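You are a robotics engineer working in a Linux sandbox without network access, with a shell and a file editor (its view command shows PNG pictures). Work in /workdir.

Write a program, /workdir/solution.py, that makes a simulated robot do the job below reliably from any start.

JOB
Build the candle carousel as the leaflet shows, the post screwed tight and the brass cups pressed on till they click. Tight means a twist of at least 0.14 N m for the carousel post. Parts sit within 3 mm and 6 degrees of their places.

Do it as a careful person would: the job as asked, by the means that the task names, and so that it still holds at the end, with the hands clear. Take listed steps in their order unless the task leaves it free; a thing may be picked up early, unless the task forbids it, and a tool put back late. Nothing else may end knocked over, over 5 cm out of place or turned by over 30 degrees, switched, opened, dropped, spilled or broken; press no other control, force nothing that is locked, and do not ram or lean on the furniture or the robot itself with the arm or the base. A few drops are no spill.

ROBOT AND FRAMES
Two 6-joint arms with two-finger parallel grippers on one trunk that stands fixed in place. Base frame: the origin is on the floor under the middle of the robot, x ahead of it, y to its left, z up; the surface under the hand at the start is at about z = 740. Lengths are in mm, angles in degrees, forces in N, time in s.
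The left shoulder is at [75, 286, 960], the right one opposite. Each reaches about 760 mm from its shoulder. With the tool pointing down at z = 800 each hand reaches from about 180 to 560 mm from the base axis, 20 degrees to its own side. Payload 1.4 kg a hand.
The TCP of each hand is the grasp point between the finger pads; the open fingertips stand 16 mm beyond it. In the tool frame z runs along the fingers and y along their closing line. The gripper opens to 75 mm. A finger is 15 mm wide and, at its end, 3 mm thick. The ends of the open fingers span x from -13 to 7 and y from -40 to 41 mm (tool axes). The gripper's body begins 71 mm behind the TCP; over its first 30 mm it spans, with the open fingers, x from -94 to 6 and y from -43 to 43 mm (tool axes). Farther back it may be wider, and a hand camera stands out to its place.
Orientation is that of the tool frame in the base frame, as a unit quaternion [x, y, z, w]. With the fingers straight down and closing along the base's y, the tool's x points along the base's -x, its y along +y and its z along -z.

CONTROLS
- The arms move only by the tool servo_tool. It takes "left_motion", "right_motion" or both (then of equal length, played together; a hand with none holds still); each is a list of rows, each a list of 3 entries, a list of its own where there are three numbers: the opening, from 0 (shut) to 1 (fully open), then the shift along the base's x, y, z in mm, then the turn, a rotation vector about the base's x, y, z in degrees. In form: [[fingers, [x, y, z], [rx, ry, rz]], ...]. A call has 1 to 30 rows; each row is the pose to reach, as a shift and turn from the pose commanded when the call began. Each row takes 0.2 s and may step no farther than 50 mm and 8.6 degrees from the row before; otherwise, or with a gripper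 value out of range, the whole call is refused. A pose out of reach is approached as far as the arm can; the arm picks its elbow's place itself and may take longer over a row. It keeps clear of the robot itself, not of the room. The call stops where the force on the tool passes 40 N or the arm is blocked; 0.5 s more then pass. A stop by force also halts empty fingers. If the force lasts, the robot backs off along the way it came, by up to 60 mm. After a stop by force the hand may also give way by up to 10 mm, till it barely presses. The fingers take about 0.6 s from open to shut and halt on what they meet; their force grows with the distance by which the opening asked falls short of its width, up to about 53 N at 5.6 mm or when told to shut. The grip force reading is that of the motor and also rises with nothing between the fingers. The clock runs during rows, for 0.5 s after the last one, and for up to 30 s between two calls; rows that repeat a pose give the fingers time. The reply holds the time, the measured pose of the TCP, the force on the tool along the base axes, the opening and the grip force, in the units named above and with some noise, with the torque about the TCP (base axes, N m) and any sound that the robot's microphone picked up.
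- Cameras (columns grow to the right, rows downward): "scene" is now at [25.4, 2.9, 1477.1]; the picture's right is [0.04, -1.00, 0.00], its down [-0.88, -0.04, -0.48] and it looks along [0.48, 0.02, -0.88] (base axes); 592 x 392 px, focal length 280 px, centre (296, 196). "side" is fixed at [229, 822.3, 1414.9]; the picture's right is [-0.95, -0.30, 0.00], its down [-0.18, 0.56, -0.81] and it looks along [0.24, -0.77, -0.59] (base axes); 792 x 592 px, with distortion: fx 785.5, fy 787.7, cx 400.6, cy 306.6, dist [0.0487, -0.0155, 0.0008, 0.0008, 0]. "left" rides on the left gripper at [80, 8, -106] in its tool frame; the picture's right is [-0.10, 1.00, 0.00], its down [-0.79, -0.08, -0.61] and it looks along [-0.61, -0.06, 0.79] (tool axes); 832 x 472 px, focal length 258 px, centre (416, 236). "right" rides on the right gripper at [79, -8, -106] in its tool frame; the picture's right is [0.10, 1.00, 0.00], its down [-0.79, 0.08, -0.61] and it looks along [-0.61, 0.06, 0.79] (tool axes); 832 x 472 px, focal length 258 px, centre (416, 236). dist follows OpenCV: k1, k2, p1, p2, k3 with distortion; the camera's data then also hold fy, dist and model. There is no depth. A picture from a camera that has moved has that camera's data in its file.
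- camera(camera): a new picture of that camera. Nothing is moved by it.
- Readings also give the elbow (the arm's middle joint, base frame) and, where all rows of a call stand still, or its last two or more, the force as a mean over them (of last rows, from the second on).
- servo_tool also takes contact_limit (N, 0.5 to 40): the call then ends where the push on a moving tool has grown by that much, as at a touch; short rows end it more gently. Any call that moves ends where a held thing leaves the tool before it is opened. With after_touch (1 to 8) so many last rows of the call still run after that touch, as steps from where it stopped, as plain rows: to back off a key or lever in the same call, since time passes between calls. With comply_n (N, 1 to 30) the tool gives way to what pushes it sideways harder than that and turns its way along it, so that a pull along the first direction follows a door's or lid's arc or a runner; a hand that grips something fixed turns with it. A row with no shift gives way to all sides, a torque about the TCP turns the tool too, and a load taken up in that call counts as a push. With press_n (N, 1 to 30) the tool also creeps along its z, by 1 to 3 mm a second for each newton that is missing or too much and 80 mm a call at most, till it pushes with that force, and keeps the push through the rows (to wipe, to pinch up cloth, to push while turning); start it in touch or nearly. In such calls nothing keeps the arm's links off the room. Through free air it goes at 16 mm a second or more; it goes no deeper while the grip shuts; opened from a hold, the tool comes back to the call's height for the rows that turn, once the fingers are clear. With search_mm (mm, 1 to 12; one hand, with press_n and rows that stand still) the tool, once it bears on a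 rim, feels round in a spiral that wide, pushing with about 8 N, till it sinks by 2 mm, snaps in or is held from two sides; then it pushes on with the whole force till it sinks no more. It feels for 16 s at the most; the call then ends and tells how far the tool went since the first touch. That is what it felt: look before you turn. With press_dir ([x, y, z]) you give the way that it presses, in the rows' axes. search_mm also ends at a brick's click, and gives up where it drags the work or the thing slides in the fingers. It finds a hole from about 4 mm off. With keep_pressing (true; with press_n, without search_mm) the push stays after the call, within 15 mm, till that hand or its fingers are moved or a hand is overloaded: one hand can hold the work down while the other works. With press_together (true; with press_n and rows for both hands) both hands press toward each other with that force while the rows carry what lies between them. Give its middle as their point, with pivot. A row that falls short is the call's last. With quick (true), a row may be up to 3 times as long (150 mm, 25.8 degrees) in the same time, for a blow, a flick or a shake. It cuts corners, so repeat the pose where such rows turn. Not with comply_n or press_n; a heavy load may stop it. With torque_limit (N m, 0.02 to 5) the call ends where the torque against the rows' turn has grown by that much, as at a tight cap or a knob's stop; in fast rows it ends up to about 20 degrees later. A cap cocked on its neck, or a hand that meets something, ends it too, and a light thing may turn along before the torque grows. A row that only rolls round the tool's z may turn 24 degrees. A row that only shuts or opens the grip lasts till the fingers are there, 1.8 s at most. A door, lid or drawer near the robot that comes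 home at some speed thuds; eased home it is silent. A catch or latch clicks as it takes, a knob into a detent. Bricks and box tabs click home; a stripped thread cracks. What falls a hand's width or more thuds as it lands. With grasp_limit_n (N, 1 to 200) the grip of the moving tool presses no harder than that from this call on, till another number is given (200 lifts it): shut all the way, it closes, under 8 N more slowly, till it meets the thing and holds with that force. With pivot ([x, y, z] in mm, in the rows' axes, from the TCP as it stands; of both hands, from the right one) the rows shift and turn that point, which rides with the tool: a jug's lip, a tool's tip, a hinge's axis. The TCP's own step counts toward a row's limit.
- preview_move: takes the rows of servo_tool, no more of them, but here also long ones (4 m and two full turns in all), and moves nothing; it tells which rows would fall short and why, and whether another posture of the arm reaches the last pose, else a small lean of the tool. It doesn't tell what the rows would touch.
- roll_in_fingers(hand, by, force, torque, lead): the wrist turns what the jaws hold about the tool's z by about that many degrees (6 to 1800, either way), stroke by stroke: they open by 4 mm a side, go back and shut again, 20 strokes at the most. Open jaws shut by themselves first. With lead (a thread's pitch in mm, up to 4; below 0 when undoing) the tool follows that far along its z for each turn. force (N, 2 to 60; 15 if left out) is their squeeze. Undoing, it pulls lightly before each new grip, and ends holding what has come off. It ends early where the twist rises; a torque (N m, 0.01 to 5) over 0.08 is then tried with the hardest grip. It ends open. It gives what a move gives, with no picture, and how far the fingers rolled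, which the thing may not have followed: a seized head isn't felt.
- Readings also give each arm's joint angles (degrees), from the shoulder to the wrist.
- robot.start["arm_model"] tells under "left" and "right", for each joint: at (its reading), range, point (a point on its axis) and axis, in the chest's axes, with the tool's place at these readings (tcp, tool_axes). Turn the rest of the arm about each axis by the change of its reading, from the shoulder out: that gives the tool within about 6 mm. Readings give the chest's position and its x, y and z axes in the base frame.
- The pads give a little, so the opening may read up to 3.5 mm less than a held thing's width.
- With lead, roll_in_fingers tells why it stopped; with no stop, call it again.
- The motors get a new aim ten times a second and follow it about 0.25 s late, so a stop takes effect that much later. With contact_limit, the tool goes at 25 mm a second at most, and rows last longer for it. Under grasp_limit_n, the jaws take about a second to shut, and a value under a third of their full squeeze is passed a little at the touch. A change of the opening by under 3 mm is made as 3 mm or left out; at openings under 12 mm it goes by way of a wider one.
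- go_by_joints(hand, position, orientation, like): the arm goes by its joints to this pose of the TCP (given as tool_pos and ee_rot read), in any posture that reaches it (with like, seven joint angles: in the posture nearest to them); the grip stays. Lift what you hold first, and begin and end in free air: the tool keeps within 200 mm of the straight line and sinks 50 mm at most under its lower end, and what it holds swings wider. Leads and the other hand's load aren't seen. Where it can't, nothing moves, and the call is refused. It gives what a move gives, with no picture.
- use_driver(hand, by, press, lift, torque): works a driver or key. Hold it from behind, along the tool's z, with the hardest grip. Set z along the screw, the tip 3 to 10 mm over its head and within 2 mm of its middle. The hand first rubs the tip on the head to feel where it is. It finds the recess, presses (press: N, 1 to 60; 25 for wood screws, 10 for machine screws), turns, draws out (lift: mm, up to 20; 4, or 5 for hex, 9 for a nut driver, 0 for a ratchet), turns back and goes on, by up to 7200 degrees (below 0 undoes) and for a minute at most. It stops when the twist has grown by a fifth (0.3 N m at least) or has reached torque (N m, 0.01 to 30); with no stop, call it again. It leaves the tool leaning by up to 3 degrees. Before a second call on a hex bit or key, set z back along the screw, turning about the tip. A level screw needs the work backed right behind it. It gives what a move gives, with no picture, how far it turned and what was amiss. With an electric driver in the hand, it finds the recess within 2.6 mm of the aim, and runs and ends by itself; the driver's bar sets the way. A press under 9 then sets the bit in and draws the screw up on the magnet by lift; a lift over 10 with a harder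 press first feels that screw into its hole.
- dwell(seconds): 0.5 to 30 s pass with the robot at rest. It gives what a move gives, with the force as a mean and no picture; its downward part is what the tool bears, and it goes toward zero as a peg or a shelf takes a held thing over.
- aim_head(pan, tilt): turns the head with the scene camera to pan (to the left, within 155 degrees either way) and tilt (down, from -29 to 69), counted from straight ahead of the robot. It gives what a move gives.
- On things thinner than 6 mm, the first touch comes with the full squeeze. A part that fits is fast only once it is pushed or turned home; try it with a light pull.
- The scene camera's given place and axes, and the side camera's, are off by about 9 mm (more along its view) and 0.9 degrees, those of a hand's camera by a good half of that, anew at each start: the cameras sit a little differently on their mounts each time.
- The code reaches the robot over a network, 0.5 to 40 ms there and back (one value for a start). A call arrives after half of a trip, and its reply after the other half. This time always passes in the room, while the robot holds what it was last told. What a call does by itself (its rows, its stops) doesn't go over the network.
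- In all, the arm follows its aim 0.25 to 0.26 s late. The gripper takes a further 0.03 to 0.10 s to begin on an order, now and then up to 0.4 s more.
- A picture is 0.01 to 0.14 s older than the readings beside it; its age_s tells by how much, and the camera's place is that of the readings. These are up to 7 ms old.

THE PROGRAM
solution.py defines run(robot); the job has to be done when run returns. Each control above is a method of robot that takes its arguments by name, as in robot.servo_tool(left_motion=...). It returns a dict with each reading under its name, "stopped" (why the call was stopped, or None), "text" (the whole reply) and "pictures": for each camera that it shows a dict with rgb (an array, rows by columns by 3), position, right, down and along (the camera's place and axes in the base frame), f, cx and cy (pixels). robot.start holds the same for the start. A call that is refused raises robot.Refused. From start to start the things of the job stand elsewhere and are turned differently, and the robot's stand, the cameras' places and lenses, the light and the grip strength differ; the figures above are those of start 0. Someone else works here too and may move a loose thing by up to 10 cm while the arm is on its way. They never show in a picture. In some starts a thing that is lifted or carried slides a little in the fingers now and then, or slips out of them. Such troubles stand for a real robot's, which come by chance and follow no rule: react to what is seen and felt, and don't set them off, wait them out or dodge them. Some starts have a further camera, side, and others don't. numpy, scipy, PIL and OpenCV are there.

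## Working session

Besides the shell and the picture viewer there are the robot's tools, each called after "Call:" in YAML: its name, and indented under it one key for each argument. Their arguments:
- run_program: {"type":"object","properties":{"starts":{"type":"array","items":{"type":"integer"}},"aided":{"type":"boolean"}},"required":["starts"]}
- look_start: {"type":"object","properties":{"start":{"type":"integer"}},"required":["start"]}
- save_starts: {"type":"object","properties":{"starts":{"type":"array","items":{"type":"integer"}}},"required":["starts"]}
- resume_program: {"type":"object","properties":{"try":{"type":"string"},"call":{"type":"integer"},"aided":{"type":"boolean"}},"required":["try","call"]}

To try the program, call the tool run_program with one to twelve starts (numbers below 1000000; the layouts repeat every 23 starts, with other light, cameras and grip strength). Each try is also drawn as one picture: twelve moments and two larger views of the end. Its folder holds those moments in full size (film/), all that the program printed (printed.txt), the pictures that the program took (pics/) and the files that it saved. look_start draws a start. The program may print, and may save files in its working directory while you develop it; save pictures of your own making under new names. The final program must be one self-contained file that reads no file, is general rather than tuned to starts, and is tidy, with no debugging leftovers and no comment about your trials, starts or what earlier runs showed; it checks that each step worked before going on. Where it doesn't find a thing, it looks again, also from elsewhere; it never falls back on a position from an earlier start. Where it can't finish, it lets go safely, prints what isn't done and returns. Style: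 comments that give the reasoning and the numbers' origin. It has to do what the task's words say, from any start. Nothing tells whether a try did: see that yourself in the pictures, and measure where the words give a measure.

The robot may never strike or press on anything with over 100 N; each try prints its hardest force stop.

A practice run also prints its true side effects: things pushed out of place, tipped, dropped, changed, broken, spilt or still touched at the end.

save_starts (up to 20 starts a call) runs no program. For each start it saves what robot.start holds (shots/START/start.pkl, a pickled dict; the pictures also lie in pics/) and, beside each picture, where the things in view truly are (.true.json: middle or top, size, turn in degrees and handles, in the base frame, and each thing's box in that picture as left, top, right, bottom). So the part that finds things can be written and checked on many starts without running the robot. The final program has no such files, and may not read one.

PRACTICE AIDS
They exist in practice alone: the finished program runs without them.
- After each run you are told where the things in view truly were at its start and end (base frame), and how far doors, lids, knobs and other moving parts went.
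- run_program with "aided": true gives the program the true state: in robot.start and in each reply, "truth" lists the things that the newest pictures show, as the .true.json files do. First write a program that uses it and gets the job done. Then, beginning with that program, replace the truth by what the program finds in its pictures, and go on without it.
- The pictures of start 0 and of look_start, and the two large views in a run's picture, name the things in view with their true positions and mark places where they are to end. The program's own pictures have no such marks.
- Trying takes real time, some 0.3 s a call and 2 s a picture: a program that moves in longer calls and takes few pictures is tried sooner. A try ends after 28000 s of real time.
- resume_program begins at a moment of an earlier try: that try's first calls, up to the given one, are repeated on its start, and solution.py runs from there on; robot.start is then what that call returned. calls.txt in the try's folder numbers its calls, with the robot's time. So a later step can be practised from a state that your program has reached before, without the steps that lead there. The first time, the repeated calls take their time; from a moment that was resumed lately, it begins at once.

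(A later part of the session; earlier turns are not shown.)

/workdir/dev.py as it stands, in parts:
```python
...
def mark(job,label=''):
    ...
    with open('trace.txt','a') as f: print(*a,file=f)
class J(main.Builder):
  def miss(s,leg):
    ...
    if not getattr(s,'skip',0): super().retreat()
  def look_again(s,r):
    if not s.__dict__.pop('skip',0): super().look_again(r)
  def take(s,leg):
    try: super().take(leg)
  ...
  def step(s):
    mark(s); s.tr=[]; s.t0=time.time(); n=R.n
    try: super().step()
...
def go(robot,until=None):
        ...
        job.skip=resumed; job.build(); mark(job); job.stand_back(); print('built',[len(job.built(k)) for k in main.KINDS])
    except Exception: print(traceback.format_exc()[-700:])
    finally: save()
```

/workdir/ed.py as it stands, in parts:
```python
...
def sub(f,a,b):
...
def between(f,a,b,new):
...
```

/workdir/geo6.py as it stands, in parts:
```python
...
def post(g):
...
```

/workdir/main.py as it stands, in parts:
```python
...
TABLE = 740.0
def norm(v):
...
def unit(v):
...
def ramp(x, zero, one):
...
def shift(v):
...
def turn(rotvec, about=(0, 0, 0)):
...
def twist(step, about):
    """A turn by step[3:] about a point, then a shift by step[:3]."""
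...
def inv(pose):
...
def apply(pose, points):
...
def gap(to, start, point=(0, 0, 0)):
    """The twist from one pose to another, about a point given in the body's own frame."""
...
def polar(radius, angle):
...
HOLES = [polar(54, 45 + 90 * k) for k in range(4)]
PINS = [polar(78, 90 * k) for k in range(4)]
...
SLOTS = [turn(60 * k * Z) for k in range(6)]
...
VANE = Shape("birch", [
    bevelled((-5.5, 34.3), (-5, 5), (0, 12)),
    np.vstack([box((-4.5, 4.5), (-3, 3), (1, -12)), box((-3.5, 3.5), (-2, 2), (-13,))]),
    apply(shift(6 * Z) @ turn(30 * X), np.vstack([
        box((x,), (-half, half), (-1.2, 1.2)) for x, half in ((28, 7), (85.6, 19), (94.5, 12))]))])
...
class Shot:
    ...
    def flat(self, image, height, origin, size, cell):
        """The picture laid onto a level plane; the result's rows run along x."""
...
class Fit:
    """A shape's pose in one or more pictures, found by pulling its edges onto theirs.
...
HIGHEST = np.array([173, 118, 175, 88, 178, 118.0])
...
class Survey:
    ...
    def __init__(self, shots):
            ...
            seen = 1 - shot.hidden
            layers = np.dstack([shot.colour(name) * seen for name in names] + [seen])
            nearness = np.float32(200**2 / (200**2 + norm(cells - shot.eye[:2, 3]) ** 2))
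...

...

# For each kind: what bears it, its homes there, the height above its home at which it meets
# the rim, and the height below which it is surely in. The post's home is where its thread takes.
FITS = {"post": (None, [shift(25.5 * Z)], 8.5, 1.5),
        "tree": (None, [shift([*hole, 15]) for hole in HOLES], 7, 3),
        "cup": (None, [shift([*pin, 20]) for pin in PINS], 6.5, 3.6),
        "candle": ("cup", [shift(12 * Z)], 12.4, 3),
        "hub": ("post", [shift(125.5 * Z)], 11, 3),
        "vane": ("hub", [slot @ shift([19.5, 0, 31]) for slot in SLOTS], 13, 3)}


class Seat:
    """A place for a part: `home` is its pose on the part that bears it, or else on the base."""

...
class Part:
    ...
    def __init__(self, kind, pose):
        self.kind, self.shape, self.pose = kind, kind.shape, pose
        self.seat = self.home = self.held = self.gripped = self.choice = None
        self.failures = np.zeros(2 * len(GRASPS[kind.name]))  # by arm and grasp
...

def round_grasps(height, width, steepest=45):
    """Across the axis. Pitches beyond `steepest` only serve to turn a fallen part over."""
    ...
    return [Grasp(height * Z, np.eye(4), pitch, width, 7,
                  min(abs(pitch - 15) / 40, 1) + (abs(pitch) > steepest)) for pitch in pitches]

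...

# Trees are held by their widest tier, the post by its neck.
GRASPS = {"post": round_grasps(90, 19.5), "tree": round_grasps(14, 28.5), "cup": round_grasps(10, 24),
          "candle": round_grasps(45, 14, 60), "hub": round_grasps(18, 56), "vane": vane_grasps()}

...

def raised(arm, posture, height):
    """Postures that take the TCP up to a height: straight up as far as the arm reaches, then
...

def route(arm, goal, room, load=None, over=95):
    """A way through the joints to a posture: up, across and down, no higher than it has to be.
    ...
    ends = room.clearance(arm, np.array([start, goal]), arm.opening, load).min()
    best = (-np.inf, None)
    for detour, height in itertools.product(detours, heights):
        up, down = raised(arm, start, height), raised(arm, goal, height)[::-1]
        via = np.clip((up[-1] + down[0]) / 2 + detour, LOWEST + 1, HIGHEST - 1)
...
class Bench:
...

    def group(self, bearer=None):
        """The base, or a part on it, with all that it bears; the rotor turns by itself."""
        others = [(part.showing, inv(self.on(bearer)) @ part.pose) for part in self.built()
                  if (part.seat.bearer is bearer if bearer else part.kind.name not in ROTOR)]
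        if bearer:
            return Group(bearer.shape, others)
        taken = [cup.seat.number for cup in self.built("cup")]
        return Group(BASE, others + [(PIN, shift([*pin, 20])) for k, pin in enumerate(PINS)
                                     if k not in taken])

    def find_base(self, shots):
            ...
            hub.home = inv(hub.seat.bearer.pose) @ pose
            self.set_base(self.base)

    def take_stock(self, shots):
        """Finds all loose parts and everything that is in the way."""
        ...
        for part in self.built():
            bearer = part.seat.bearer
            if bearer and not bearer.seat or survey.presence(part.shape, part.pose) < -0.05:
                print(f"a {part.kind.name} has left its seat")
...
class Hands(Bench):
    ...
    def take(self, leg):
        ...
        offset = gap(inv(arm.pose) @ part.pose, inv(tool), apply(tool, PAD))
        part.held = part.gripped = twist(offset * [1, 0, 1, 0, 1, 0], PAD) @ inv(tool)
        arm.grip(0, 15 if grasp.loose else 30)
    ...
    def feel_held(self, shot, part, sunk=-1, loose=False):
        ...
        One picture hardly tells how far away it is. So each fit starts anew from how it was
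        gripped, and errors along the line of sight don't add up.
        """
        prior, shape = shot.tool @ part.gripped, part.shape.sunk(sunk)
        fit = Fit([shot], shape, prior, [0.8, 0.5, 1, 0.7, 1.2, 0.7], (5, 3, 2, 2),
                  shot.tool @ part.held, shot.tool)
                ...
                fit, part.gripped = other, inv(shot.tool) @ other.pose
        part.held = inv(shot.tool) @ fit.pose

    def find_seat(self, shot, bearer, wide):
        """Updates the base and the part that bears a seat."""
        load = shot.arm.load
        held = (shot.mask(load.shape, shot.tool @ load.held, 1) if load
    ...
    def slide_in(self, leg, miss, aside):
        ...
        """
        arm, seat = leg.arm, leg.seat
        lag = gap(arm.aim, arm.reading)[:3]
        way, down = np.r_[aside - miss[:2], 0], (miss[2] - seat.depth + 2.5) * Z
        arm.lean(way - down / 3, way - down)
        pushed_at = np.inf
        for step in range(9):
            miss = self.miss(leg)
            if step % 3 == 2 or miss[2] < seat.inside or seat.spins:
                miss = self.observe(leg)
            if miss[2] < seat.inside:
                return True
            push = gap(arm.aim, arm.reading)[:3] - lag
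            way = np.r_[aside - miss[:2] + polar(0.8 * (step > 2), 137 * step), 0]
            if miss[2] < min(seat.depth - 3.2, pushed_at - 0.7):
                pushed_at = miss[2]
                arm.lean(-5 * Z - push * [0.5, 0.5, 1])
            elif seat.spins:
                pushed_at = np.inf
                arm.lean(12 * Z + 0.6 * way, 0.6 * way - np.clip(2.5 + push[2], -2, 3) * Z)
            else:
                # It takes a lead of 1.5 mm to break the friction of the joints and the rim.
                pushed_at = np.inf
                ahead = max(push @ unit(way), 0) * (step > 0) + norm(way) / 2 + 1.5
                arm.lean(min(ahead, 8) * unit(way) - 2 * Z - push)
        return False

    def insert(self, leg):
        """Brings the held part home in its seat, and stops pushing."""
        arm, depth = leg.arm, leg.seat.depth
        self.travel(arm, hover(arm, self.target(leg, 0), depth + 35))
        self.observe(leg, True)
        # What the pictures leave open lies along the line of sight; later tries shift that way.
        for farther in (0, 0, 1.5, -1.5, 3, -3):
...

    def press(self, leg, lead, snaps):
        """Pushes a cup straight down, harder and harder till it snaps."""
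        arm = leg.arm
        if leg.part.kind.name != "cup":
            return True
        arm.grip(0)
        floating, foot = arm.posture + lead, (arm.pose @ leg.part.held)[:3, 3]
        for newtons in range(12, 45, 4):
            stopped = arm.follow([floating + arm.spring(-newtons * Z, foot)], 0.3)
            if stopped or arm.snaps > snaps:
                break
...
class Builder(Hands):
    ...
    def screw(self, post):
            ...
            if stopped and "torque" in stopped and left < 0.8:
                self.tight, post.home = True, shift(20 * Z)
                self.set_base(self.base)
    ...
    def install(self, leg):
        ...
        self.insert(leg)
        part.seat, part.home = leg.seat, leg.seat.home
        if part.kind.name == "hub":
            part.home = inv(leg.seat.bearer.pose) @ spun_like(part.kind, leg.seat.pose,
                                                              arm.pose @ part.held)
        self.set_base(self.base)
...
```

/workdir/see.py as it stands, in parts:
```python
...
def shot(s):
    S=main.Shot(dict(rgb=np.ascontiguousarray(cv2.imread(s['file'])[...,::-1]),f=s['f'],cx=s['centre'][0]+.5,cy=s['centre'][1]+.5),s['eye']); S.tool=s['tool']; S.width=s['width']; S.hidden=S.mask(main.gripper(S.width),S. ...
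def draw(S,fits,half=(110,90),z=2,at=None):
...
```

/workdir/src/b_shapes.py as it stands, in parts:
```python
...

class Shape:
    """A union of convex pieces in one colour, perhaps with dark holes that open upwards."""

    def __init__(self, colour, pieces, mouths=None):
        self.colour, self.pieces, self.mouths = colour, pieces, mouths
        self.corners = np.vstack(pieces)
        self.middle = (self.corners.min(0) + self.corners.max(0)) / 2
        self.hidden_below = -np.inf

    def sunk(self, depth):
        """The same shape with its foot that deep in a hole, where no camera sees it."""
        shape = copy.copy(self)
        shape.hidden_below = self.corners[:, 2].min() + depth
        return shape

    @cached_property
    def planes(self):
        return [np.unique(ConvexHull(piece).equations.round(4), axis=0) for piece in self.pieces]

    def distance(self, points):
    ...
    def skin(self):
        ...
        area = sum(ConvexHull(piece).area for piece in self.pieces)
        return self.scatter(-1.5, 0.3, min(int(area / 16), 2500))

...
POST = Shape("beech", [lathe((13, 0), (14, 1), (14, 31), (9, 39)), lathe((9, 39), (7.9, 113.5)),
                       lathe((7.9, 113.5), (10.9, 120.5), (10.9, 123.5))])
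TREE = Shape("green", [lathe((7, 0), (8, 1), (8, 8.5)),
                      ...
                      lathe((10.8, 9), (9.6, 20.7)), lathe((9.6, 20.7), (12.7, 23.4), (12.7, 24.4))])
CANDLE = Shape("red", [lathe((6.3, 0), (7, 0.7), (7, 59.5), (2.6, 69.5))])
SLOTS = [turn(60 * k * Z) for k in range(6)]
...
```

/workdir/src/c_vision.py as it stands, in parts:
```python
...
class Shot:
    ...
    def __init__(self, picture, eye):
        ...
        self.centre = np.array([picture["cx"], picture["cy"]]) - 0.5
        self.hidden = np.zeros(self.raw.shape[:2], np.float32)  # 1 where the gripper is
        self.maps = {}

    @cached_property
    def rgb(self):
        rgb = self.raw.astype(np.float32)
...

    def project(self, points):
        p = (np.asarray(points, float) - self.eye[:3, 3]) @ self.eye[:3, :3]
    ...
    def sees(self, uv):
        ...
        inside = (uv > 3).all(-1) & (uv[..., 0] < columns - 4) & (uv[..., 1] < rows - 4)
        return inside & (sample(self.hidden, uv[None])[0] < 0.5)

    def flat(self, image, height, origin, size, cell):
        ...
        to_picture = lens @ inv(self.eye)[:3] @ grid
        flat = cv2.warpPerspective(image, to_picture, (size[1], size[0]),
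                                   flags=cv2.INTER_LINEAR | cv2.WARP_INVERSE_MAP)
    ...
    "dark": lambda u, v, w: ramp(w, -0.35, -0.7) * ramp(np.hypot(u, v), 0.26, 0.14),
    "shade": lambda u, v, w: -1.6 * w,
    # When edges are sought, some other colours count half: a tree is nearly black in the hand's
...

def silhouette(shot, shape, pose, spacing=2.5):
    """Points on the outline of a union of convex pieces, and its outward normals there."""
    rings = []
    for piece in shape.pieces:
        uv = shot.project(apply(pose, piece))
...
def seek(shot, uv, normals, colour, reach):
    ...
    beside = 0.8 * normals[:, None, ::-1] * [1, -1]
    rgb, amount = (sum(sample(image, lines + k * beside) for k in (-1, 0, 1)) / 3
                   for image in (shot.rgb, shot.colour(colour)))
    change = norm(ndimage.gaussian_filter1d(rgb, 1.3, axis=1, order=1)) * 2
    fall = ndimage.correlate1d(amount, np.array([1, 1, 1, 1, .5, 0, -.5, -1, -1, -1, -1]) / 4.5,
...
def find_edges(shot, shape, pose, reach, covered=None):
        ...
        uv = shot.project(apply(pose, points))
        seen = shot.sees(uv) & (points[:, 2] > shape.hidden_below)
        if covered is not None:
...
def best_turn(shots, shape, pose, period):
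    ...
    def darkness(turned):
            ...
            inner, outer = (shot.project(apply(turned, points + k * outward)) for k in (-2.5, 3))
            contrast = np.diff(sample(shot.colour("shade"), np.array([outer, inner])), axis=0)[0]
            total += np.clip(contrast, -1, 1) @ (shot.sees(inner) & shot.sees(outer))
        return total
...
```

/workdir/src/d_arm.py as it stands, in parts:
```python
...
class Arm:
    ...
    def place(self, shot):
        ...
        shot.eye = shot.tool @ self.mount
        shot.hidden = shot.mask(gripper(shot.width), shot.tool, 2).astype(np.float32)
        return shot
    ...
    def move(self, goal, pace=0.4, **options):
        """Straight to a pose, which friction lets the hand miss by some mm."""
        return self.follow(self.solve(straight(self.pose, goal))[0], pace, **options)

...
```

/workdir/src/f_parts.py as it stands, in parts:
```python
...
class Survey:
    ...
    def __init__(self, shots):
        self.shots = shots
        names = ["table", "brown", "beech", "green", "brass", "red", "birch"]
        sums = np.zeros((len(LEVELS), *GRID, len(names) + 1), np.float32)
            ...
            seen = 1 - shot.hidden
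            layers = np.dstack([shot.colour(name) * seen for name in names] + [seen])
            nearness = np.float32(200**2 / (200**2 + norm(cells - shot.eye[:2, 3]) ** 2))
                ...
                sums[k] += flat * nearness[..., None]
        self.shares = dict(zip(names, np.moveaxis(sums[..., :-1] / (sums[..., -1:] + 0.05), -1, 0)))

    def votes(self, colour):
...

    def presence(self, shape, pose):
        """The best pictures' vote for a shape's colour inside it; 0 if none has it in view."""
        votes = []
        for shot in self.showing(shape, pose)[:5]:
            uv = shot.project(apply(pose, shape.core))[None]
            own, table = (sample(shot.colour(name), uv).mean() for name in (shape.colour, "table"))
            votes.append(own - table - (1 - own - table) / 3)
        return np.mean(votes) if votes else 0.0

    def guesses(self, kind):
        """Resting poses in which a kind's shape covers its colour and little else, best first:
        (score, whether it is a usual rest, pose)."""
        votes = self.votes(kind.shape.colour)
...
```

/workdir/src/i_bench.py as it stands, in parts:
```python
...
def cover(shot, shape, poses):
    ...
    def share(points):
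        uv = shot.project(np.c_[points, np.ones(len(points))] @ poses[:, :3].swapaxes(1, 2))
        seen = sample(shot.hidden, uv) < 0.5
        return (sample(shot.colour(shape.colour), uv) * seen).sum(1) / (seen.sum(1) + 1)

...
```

View /workdir/v/a.png

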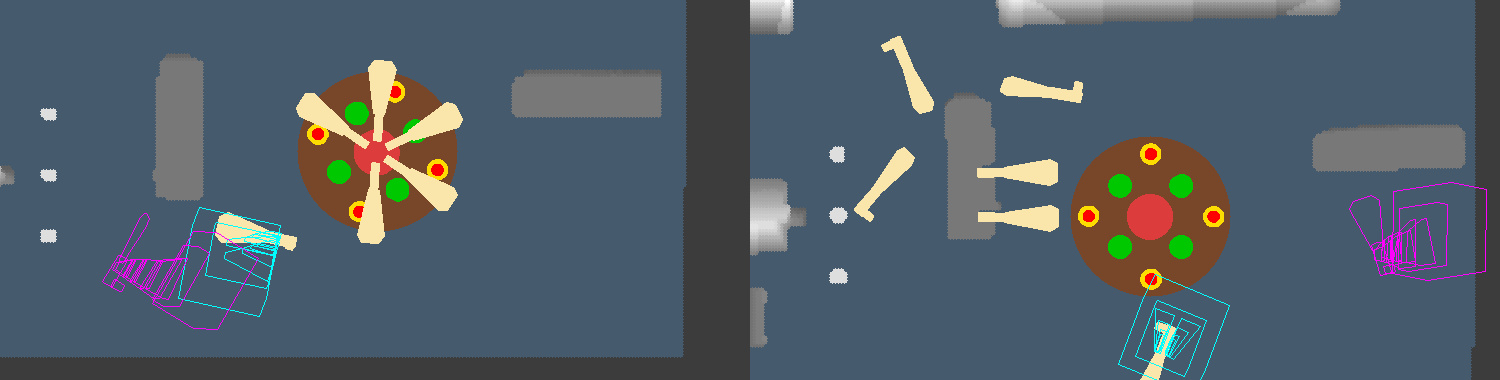

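```bash
cd /workdir && export OMP_NUM_THREADS=1 OPENBLAS_NUM_THREADS=1; grep -n "\.colour(\|\.rgb\|\.hidden" src/*.py | cut -c1-60 | wc -l; python - <<'E'
from ed import *
# ---- shapes
between('b_shapes.py','class Shape:','    @cached_property\n    def planes','''class Shape:
    """A union of convex pieces in one colour, perhaps with dark holes that open upwards.

    A `tip` is a thin piece in another colour: it is not looked for, but it is in the way.
    """

    def __init__(self, colour, pieces, mouths=None, tip=np.zeros((0, 3))):
        self.colour, self.pieces, self.mouths, self.tip = colour, pieces, mouths, tip
        self.corners = np.vstack(pieces)
        self.middle = (self.corners.min(0) + self.corners.max(0)) / 2
        self.above, self.within = -np.inf, np.inf  # edges count above this z and within this x

    def sunk(self, depth, within=np.inf):
        """The same shape with its foot that deep in a hole, where no camera sees it."""
        shape = copy.copy(self)
        shape.above, shape.within = self.corners[:, 2].min() + depth, within
        return shape

''')
sub('b_shapes.py',"        return self.scatter(-1.5, 0.3, min(int(area / 16), 2500))","        return np.vstack([self.tip, self.scatter(-1.5, 0.3, min(int(area / 16), 2500))])")
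sub('b_shapes.py',"""                       lathe((7.9, 113.5), (10.9, 120.5), (10.9, 123.5))])""","""                       lathe((7.9, 113.5), (10.9, 120.5), (10.9, 123.5))],
             tip=lathe((6, 125), (3, 131), (3, 138), (3, 145), count=4))""")
sub('b_shapes.py',"""(2.6, 69.5))])""","""(2.6, 69.5))],
               tip=lathe((1, 78), count=2))""")
# ---- pictures kept in bytes
between('c_vision.py','        self.hidden = np.zeros(self.raw','    def project(','''        self.hidden = np.zeros(self.raw.shape[:2], np.uint8)  # 1 where the gripper is
        self.maps = {}

    @cached_property
    def gain(self):
        some = self.raw[::4, ::4].reshape(-1, 3).astype(np.float32)
        blue = some[(some[:, 2] > 1.35 * some[:, 0]) & (some[:, 2] > 1.1 * some[:, 1])
                    & (some[:, 2] > 80)]
        return TABLE_RGB / np.median(blue, axis=0) if len(blue) > 300 else np.float32(1)

    @cached_property
    def logs(self):
        """log(R/G), log(G/B), which shade hardly changes, and the log of the brightness."""
        r, g, b = cv2.split(np.log(cv2.GaussianBlur(self.raw * self.gain, (0, 0), 0.6) + 4))
        return np.float16([r - g, g - b, np.maximum(np.maximum(r, g), b) - np.log(154)])

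    def colour(self, name, uv=None):
        """How well each pixel, or each of the points uv, has a material's colour: 0 to 1."""
        if name not in self.maps:  # kept as bytes, since a survey holds two dozen pictures
            self.maps[name] = np.uint8(255 * COLOURS[name](*np.float32(self.logs)) + 0.5)
        return (self.maps[name] if uv is None else sample(self.maps[name], uv)) / np.float32(255)

''')
sub('c_vision.py',"(sample(self.hidden, uv[None])[0] < 0.5)","(sample(self.hidden, uv[None])[0] == 0)")
sub('c_vision.py',"flat = cv2.warpPerspective(image, to_picture,","flat = cv2.warpPerspective(np.float32(image), to_picture,")
sub('c_vision.py','''"shade": lambda u, v, w: -1.6 * w,''','''"shade": lambda u, v, w: ramp(w, 0.5, -3.0),''')
sub('c_vision.py',"""    rgb, amount = (sum(sample(image, lines + k * beside) for k in (-1, 0, 1)) / 3
                   for image in (shot.rgb, shot.colour(colour)))
""","""    strips = [lines - beside, lines, lines + beside]
    rgb = np.mean([sample(shot.raw, strip) for strip in strips], axis=0) * shot.gain
    amount = np.mean([shot.colour(colour, strip) for strip in strips], axis=0)
    amount *= SHADE_CONTRAST if colour == "shade" else 1
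""")
sub('c_vision.py',"""}


def silhouette""","""}
SHADE_CONTRAST = 5.6  # makes a hole of half the brightness count as a full change of colour


def silhouette""")
sub('c_vision.py',"seen = shot.sees(uv) & (points[:, 2] > shape.hidden_below)","seen = shot.sees(uv) & (points[:, 2] > shape.above) & (points[:, 0] < shape.within)")
sub('c_vision.py',"""            contrast = np.diff(sample(shot.colour("shade"), np.array([outer, inner])), axis=0)[0]
            total += np.clip(contrast, -1, 1) @""","""            contrast = np.diff(shot.colour("shade", np.array([outer, inner])), axis=0)[0]
            total += np.clip(SHADE_CONTRAST * contrast, -1, 1) @""")
sub('d_arm.py',"shot.mask(gripper(shot.width), shot.tool, 2).astype(np.float32)","shot.mask(gripper(shot.width), shot.tool, 2)")
sub('d_arm.py','''        """Straight to a pose, which friction lets the hand miss by some mm."""
        return self.follow(self.solve(straight(self.pose, goal))[0], pace, **options)''','''        """Straight to a pose. The lead that the joints have now makes up for their sag."""
        return self.follow(self.solve(straight(self.pose, goal))[0] + self.lead, pace, **options)''')
sub('f_parts.py',"""        self.shares = dict(zip(names, np.moveaxis(sums[..., :-1] / (sums[..., -1:] + 0.05), -1, 0)))
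""","""        sums[..., :-1] /= sums[..., -1:] + 0.05
        self.shares = dict(zip(names, np.moveaxis(sums, -1, 0)))
""")
sub('f_parts.py','''names = ["table", "brown", "beech", "green", "brass", "red", "birch"]''','''names = ["table", "beech", "green", "brass", "red", "birch"]''')
sub('f_parts.py',"[shot.colour(name) * seen for name in names] + [seen])","[shot.colour(name) * seen for name in names] + [seen])")
between('f_parts.py','    def presence(','    def guesses(','''    def presence(self, shape, pose):
        """The best pictures' vote for a shape's colour inside it, against the table's and the
        base's. Other colours may be something in front, so they don't count."""
        votes = []
        for shot in self.showing(shape, pose)[:5]:
            uv = shot.project(apply(pose, shape.core))[None]
            own = shot.colour(shape.colour, uv)
            behind = np.maximum(shot.colour("table", uv), shot.colour("brown", uv))
            votes.append((own - behind * (1 - own)).mean())
        return np.mean(votes) if votes else 0.0

''')
sub('i_bench.py',"""        seen = sample(shot.hidden, uv) < 0.5
        return (sample(shot.colour(shape.colour), uv) * seen)""","""        seen = sample(shot.hidden, uv) == 0
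        return (shot.colour(shape.colour, uv) * seen)""")
E
sed -i 's/\.astype(np.float32); return S/; return S/' see.py; python build.py; cat > pr.py <<'E'
from sv import *
import resource
for k,n in ((8,1406),(8,1623),(7,1734),(3,1910),(1,1827)):
    j=ck(33,k,n); S=shots_of(33,k,n,j); t=time.time(); sv=Survey(S); out=[]
    for name in KINDS:
        seats=[Seat(j,name,b,i) for b in (j.built(FITS[name][0]) if FITS[name][0] else [None]) for i in range(len(FITS[name][1]))]
        out.append(name+' '+' '.join('%.2f'%sv.presence(KINDS[name].shape,s.pose) for s in seats))
    print(k,n,' | '.join(out))
j=ck(33,8,50); S=shots_of(33,8,50,j); sv=Survey(S); print('empty',[[round(float(sv.presence(KINDS[n].shape,s.pose)),2) for s in j.free_seats(n)] for n in ('post','tree','cup')]); del sv
t=time.time(); j.take_stock(S); print(len(S),time.time()-t,len(j.parts),resource.getrusage(0).ru_maxrss/1e3)
E
python pr.py
```

```text
25
8 1406 post 0.59 | tree 0.55 0.73 0.85 0.68 | cup 0.09 0.29 0.32 0.36 | candle 0.70 0.45 0.60 | hub 0.27 | vane 0.82 0.79 0.75 0.66 0.80 0.80
8 1623 post 0.39 | tree -0.11 0.90 0.60 0.69 | cup -0.10 -0.00 0.11 0.22 | candle 0.54 0.56 0.69 | hub 0.40 | vane 0.89 0.68 0.76 0.72 0.75 0.74
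7 1734 post 0.64 | tree 0.10 0.45 0.62 0.94 | cup 0.35 0.52 0.35 0.18 | candle 0.46 0.51 0.69 0.61 | hub 0.46 | vane 0.88 0.65 0.77 -0.34 0.73 0.66
3 1910 post 0.00 | tree 0.00 0.00 0.00 0.00 | cup 0.00 0.00 0.00 0.00 | candle 0.00 0.00 0.00 0.00 | hub 0.00 | vane 0.00 0.00 0.00 0.00 0.00 0.00
1 1827 post 0.60 | tree 0.58 0.90 0.75 0.48 | cup 0.23 0.43 0.35 0.41 | candle 0.63 0.58 0.59 0.46 | hub 0.36 | vane 0.54 -0.61 0.79 0.79 0.73 0.69
empty [[-0.85], [-0.99, -0.99, -1.0, -0.99], [-0.7, -0.75, -0.78, -0.77]]
24 24.031924962997437 20 1145.936
```

```bash
cd /workdir && export OMP_NUM_THREADS=1 OPENBLAS_NUM_THREADS=1; cat > pr.py <<'E'
from sv import *
import resource,cProfile,pstats
j=ck(33,8,50); S=shots_of(33,8,50,j); print(resource.getrusage(0).ru_maxrss/1e3)
t=time.time(); cProfile.run('j.take_stock(S)','/tmp/p'); print(len(S),time.time()-t,len(j.parts),resource.getrusage(0).ru_maxrss/1e3)
pstats.Stats('/tmp/p').sort_stats('cumtime').print_stats(16)
E
python pr.py | cut -c1-130 | grep -v '^$'
```

```text
155.548
24 36.4687294960022 20 510.38
Mon Dec 28 21:42:04 2026    /tmp/p
         1883138 function calls (1878898 primitive calls) in 36.462 seconds
   Ordered by: cumulative time
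   List reduced from 315 to 16 due to restriction <16>
   ncalls  tottime  percall  cumtime  percall filename:lineno(function)
        1    0.001    0.001   36.462   36.462 {built-in method builtins.exec}
        1    0.001    0.001   36.462   36.462 <string>:1(<module>)
        1    0.001    0.001   36.461   36.461 /workdir/main.py:1601(take_stock)
        1    1.692    1.692   21.613   21.613 /workdir/main.py:917(__init__)
     2448    2.083    0.001   10.599    0.004 /workdir/main.py:306(flat)
        6    0.011    0.002   10.081    1.680 /workdir/main.py:997(find)
     2837    9.497    0.003    9.497    0.003 {method 'copy' of 'numpy.ndarray' objects}
     2448    7.941    0.003    7.941    0.003 {warpPerspective}
       60    0.004    0.000    5.552    0.093 /workdir/main.py:986(confirm)
      292    0.169    0.001    5.411    0.019 /workdir/main.py:472(__init__)
        1    0.245    0.245    4.755    4.755 /workdir/main.py:1027(map_clutter)
        6    1.393    0.232    4.422    0.737 /workdir/main.py:955(guesses)
     1160    0.123    0.000    3.380    0.003 /workdir/main.py:419(find_edges)
15629/11429    0.014    0.000    2.367    0.000 {built-in method builtins.sorted}
      292    0.003    0.000    2.357    0.008 /workdir/main.py:993(<genexpr>)
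```

```bash
cd /workdir && export OMP_NUM_THREADS=1 OPENBLAS_NUM_THREADS=1; python - <<'E'
from ed import *
between('f_parts.py','            layers = np.dstack([shot.colour(name) * seen for name in names]','        sums[..., :-1] /=','''            layers = [shot.colour(name) * seen for name in names] + [np.float32(seen)]
            nearness = np.float32(200**2 / (200**2 + norm(cells - shot.eye[:2, 3]) ** 2))
            for some in (slice(0, 4), slice(4, 7)):  # OpenCV warps four layers at the most
                image = np.dstack(layers[some])
                for k, level in enumerate(LEVELS):
                    sums[k, ..., some] += (shot.flat(image, TABLE + level, CORNER, GRID, CELL)
                                           * nearness[..., None])
''')
sub('c_vision.py',"cv2.warpPerspective(np.float32(image), to_picture,","cv2.warpPerspective(np.asarray(image, np.float32), to_picture,")
sub('i_bench.py',"""            bearer = part.seat.bearer
            if bearer and not bearer.seat or survey.presence(part.shape, part.pose) < -0.05:""","""            # Empty seats score under -0.3; a part in the rotor's shade may score as low as -0.1.
            bearer, least = part.seat.bearer, 0 if part.kind.name in ROTOR else -0.45
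            if bearer and not bearer.seat or survey.presence(part.shape, part.pose) < least:""")
# ---- seats
between('g_world.py','# For each kind: what bears it','class Seat','''# For each kind: what bears it, its homes there, the height above its home at which it meets
# the rim, and the height below which it is surely in. The post's home is where its thread takes.
FITS = {"post": (None, [shift(25.5 * Z)], 8.5, 2),
        "tree": (None, [shift([*hole, 15]) for hole in HOLES], 7, 3),
        "cup": (None, [shift([*pin, 20]) for pin in PINS], 6.5, 3.6),
        "candle": ("cup", [shift(12 * Z)], 12.4, 7),
        "hub": ("post", [shift(125.5 * Z)], 19.5, 12),
        "vane": ("hub", [slot @ shift([19.5, 0, 31]) for slot in SLOTS], 13, 7.5)}
DROOP = turn(2.8 * Y)  # a vane that is let go hangs in the play of its slot


''')
sub('g_world.py','self.seat = self.home = self.held = self.gripped = self.choice = None','self.seat = self.home = self.held = self.gripped = self.hung = self.choice = None')
sub('i_bench.py','''    def group(self, bearer=None):
        """The base, or a part on it, with all that it bears; the rotor turns by itself."""
        others = [(part.showing, inv(self.on(bearer)) @ part.pose) for part in self.built()
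                  if (part.seat.bearer is bearer if bearer else part.kind.name not in ROTOR)]
''','''    def group(self, bearer=None):
        """The base, or a part on it, with all that it bears; the rotor turns by itself.

        Of a vane only the bar counts, since the play of its slot moves the blade by millimetres.
        """
        others = [(VANE.sunk(13, 27) if part.shape is VANE else part.showing,
                   inv(self.on(bearer)) @ part.pose) for part in self.built()
                  if (part.seat.bearer is bearer if bearer else part.kind.name not in ROTOR)]
''')
sub('k_job.py',"""        part.seat, part.home = leg.seat, leg.seat.home
        if part.kind.name == "hub":""","""        part.seat, part.home = leg.seat, leg.seat.home
        if part.kind.name == "vane":
            part.home = part.home @ DROOP
        if part.kind.name == "hub":""")
sub('k_job.py',"self.tight, post.home = True, shift(20 * Z)","self.tight, post.home, post.seat.home = True, shift(20 * Z), shift(20 * Z)")
sub('k_job.py',"""                self.set_base(self.base)
                return self.back_out(arm, 60)""","""                self.set_base(self.base)
                arm.opening = 75
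                return self.back_out(arm, 60)""")
# ---- the held part
sub('j_handle.py',"part.held = part.gripped = twist(","part.held = part.gripped = part.hung = twist(")
sub('j_handle.py','''        gripped, and errors along the line of sight don't add up.
        """
        prior, shape = shot.tool @ part.gripped, part.shape.sunk(sunk)
        fit = Fit([shot], shape, prior, [0.8, 0.5, 1, 0.7, 1.2, 0.7], (5, 3, 2, 2),''','''        gripped, and errors along the line of sight don't add up. Once its foot is out of sight,
        the fit starts from how it hung before that.
        """
        prior, shape = shot.tool @ (part.hung if sunk > 0 else part.gripped), part.shape.sunk(sunk)
        fit = Fit([shot], shape, prior, [0.8, 0.5, 0.8, 0.7, 2, 0.7], (5, 3, 2, 2),''')
sub('j_handle.py',"""        part.held = inv(shot.tool) @ fit.pose

""","""        part.held = inv(shot.tool) @ fit.pose
        if sunk <= 0:
            part.hung = part.held

""")
between('j_handle.py','        arm, seat = leg.arm, leg.seat\n        lag =','    def insert(','''        arm, seat = leg.arm, leg.seat
        lag = gap(arm.aim, arm.reading)[:3]
        deepest_lag = lag[2] - 7
        way, down = np.r_[aside - miss[:2], 0], (miss[2] - seat.depth + 2.5) * Z
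        arm.lean(way - down / 3, way - down)
        pushed_at = np.inf
        for step in range(9):
            miss = self.miss(leg)
            if step % 3 == 2 or miss[2] < seat.inside or seat.spins:
                miss = self.observe(leg)
            if miss[2] < seat.inside:
                return True
            if miss[2] > seat.depth + 1:  # still in the air, held up by the joints' friction
                lag[2] = np.clip(gap(arm.aim, arm.reading)[2], deepest_lag, lag[2])
            push = gap(arm.aim, arm.reading)[:3] - lag
            way = np.r_[aside - miss[:2] + polar(0.8 * (step > 2), 137 * step), 0]
            if miss[2] < min(seat.depth - 3.2, pushed_at - 0.7):
                pushed_at = miss[2]
                arm.lean(-5 * Z - push * [0.5, 0.5, 1])
                continue
            pushed_at = np.inf
            if miss[2] > seat.depth + 1 and lag[2] > deepest_lag and norm(way) < 1.5:
                arm.lean(0.6 * way - 3 * Z)
            elif seat.spins:
                arm.lean(12 * Z + 0.6 * way, 0.6 * way - np.clip(2.5 + push[2], -2, 3) * Z)
            else:
                # It takes a lead of 1.5 mm to break the friction of the joints and the rim.
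                ahead = max(push @ unit(way), 0) * (step > 0) + norm(way) / 2 + 1.5
                arm.lean(min(ahead, 8) * unit(way) - 2 * Z - push)
        return self.miss(leg)[2] < seat.inside and self.observe(leg)[2] < seat.inside

''')
between('j_handle.py','    def press(self','    arm.grip(0)\n','''    def press(self, leg, lead, snaps):
        """Pushes a part home; a cup straight down, harder and harder till it snaps."""
        arm = leg.arm
        if leg.part.kind.name != "cup":
            for _ in range(3):
                left = self.miss(leg)[2]
                if left < 2 or arm.lean(-min(left + 1, 6) * Z):
                    break
            return True
    ''')
# ---- grasps
sub('h_plan.py','''def round_grasps(height, width, steepest=45):''','''def round_grasps(height, width, steepest=45, awkward=0.0):''')
sub('h_plan.py',"+ (abs(pitch) > steepest)) for pitch in pitches]","+ (abs(pitch) > steepest), awkward)\n            for pitch in pitches]")
sub('h_plan.py','''# Trees are held by their widest tier, the post by its neck.''','''# Trees are held by their widest tier, the post by its neck. A candle is best held low: with a
# longer lever it turns in the fingers when its foot rubs on the cup.''')
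sub('h_plan.py','''"candle": round_grasps(45, 14, 60), "hub"''','''"candle": round_grasps(27, 14, 60) + round_grasps(45, 14, 60, 2.5), "hub"''')
# ---- routes
between('h_plan.py','def raised(','def route(','''def raised(arm, posture, height, slant=(0, 0)):
    """Postures that take the TCP up to a height: in a line as far as the arm reaches, then on
    by turning the shoulder."""
    pose = arm.tool(posture)
    steps = [shift([*np.multiply(slant, min(dz, 100)), dz]) @ pose
             for dz in np.arange(0, max(height - pose[2, 3], 0) + 10, 10)]
    postures, slack = arm.solve(np.array(steps))
    postures = np.vstack([posture, postures[1:][np.minimum.accumulate(slack[1:]) > 1]])
    while arm.tool(postures[-1])[2, 3] < height - 5 and postures[-1, 1] > -40:
        postures = np.vstack([postures, np.clip(postures[-1] + [0, -2, 0, 2, 0, 0], -999, HIGHEST - 1)])
    return postures


def best_slant(arm, posture, room, load):
    """How far to go aside for each mm up, so that the hand comes out from among things."""
    def tightest(slant):
        free = room.clearance(arm, raised(arm, posture, 980, slant), arm.opening, load)
        return (free - np.minimum(free[0] + np.arange(len(free)) - 2.5, 12)).min()

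    if tightest((0, 0)) > 0:
        return 0, 0
    return max((polar(steep, angle) for steep in (0, 0.2, 0.45, 0.9) for angle in range(0, 360, 30)),
               key=lambda slant: min(tightest(slant), 1) - norm(slant))


''')
sub('h_plan.py',"""    best = (-np.inf, None)
""","""    out, back = (best_slant(arm, posture, room, load) for posture in (start, goal))
    best = (-np.inf, None)
""")
sub('h_plan.py',"raised(arm, start, height), raised(arm, goal, height)[::-1]","raised(arm, start, height, out), raised(arm, goal, height, back)[::-1]")
E
python build.py; sed -n '/def press/,/return arm.snaps/p' main.py; python pr.py | head -2
```

```text
    def press(self, leg, lead, snaps):
        """Pushes a part home; a cup straight down, harder and harder till it snaps."""
        arm = leg.arm
        if leg.part.kind.name != "cup":
            for _ in range(3):
                left = self.miss(leg)[2]
                if left < 2 or arm.lean(-min(left + 1, 6) * Z):
                    break
            return True
        arm.grip(0)
        floating, foot = arm.posture + lead, (arm.pose @ leg.part.held)[:3, 3]
        for newtons in range(12, 45, 4):
            stopped = arm.follow([floating + arm.spring(-newtons * Z, foot)], 0.3)
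            if stopped or arm.snaps > snaps:
                break
        return arm.snaps > snaps
155.624
24 38.66233539581299 20 525.128
```

```bash
cd /workdir && export OMP_NUM_THREADS=1 OPENBLAS_NUM_THREADS=1; sed -i "s/'cumtime').print_stats(16)/'tottime').print_stats(8)/" pr.py; python pr.py | cut -c1-130 | grep -v '^$'; top -bn1 | head -12; python -c "import cv2; print(cv2.getNumThreads())"
```

```text
155.556
24 32.660167932510376 20 523.296
Mon Dec 28 21:44:01 2026    /tmp/p
         1873562 function calls (1869322 primitive calls) in 32.655 seconds
   Ordered by: internal time
   List reduced from 315 to 8 due to restriction <8>
   ncalls  tottime  percall  cumtime  percall filename:lineno(function)
     2448    7.493    0.003    7.493    0.003 {warpPerspective}
        1    3.795    3.795   12.309   12.309 /workdir/main.py:917(__init__)
     1013    2.710    0.003    3.180    0.003 /workdir/main.py:152(distance)
        6    2.641    0.440    8.058    1.343 /workdir/main.py:956(guesses)
     2448    1.909    0.001    9.919    0.004 /workdir/main.py:306(flat)
    56124    1.745    0.000    1.745    0.000 {method 'reduce' of 'numpy.ufunc' objects}
     3756    0.898    0.000    2.646    0.001 /workdir/main.py:291(colour)
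     1160    0.571    0.000    1.839    0.002 /workdir/main.py:358(silhouette)
top - 21:44:01 up 11:02,  0 users,  load average: 0.85, 0.67, 0.37
Tasks: 82 total, 1 running, 81 sleep, 0 d-sleep, 0 stopped, 0 zombie
%Cpu(s):  0.0 us,  2.3 sy,  0.0 ni, 95.3 id,  2.3 wa,  0.0 hi,  0.0 si,  0.0 st 
MiB Mem :   3984.7 total,   3467.8 free,    339.8 used,    412.9 buff/cache     
MiB Swap:      0.0 total,      0.0 free,      0.0 used.   3644.9 avail Mem 

  PID USER      PR  NI    VIRT    RES    SHR S  %CPU  %MEM     TIME+ COMMAND
12709 agent     20   0    8484   5576   3320 R   4.9   0.1   0:00.01 top
17605 root      20   0       0      0      0 I   4.9   0.0   0:40.91 kdamond.0
    1 root      10 -10   66328  13928   9916 S   0.0   0.3   3:46.76 process_a+
    2 root      20   0       0      0      0 S   0.0   0.0   0:00.01 kthreadd
    3 root      20   0       0      0      0 S   0.0   0.0   0:00.00 pool_work+
2
```

```bash
cd /workdir && python - <<'E'
s=open('dev.py').read()
s=s.replace("""    mark(s); s.tr=[];""","""    mark(s)
    if os.path.exists('/workdir/stop.txt'): raise Stop
    s.tr=[];""")
s=s.replace("class J(main.Builder):","class Stop(Exception): pass\nclass J(main.Builder):")
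s=s.replace("""  def look_again(s,r):
""","""  def look_again(s,r):
    if r>int(open('/workdir/cap.txt').read()): mark(s); raise Stop
""")
s=s.replace("    except Exception: print(traceback","    except Stop: print('stopped',[len(job.built(k)) for k in main.KINDS])\n    except Exception: print(traceback")
open('dev.py','w').write(s)
E
echo 7 > cap.txt; touch stop.txt
```

```text
(no output)
```

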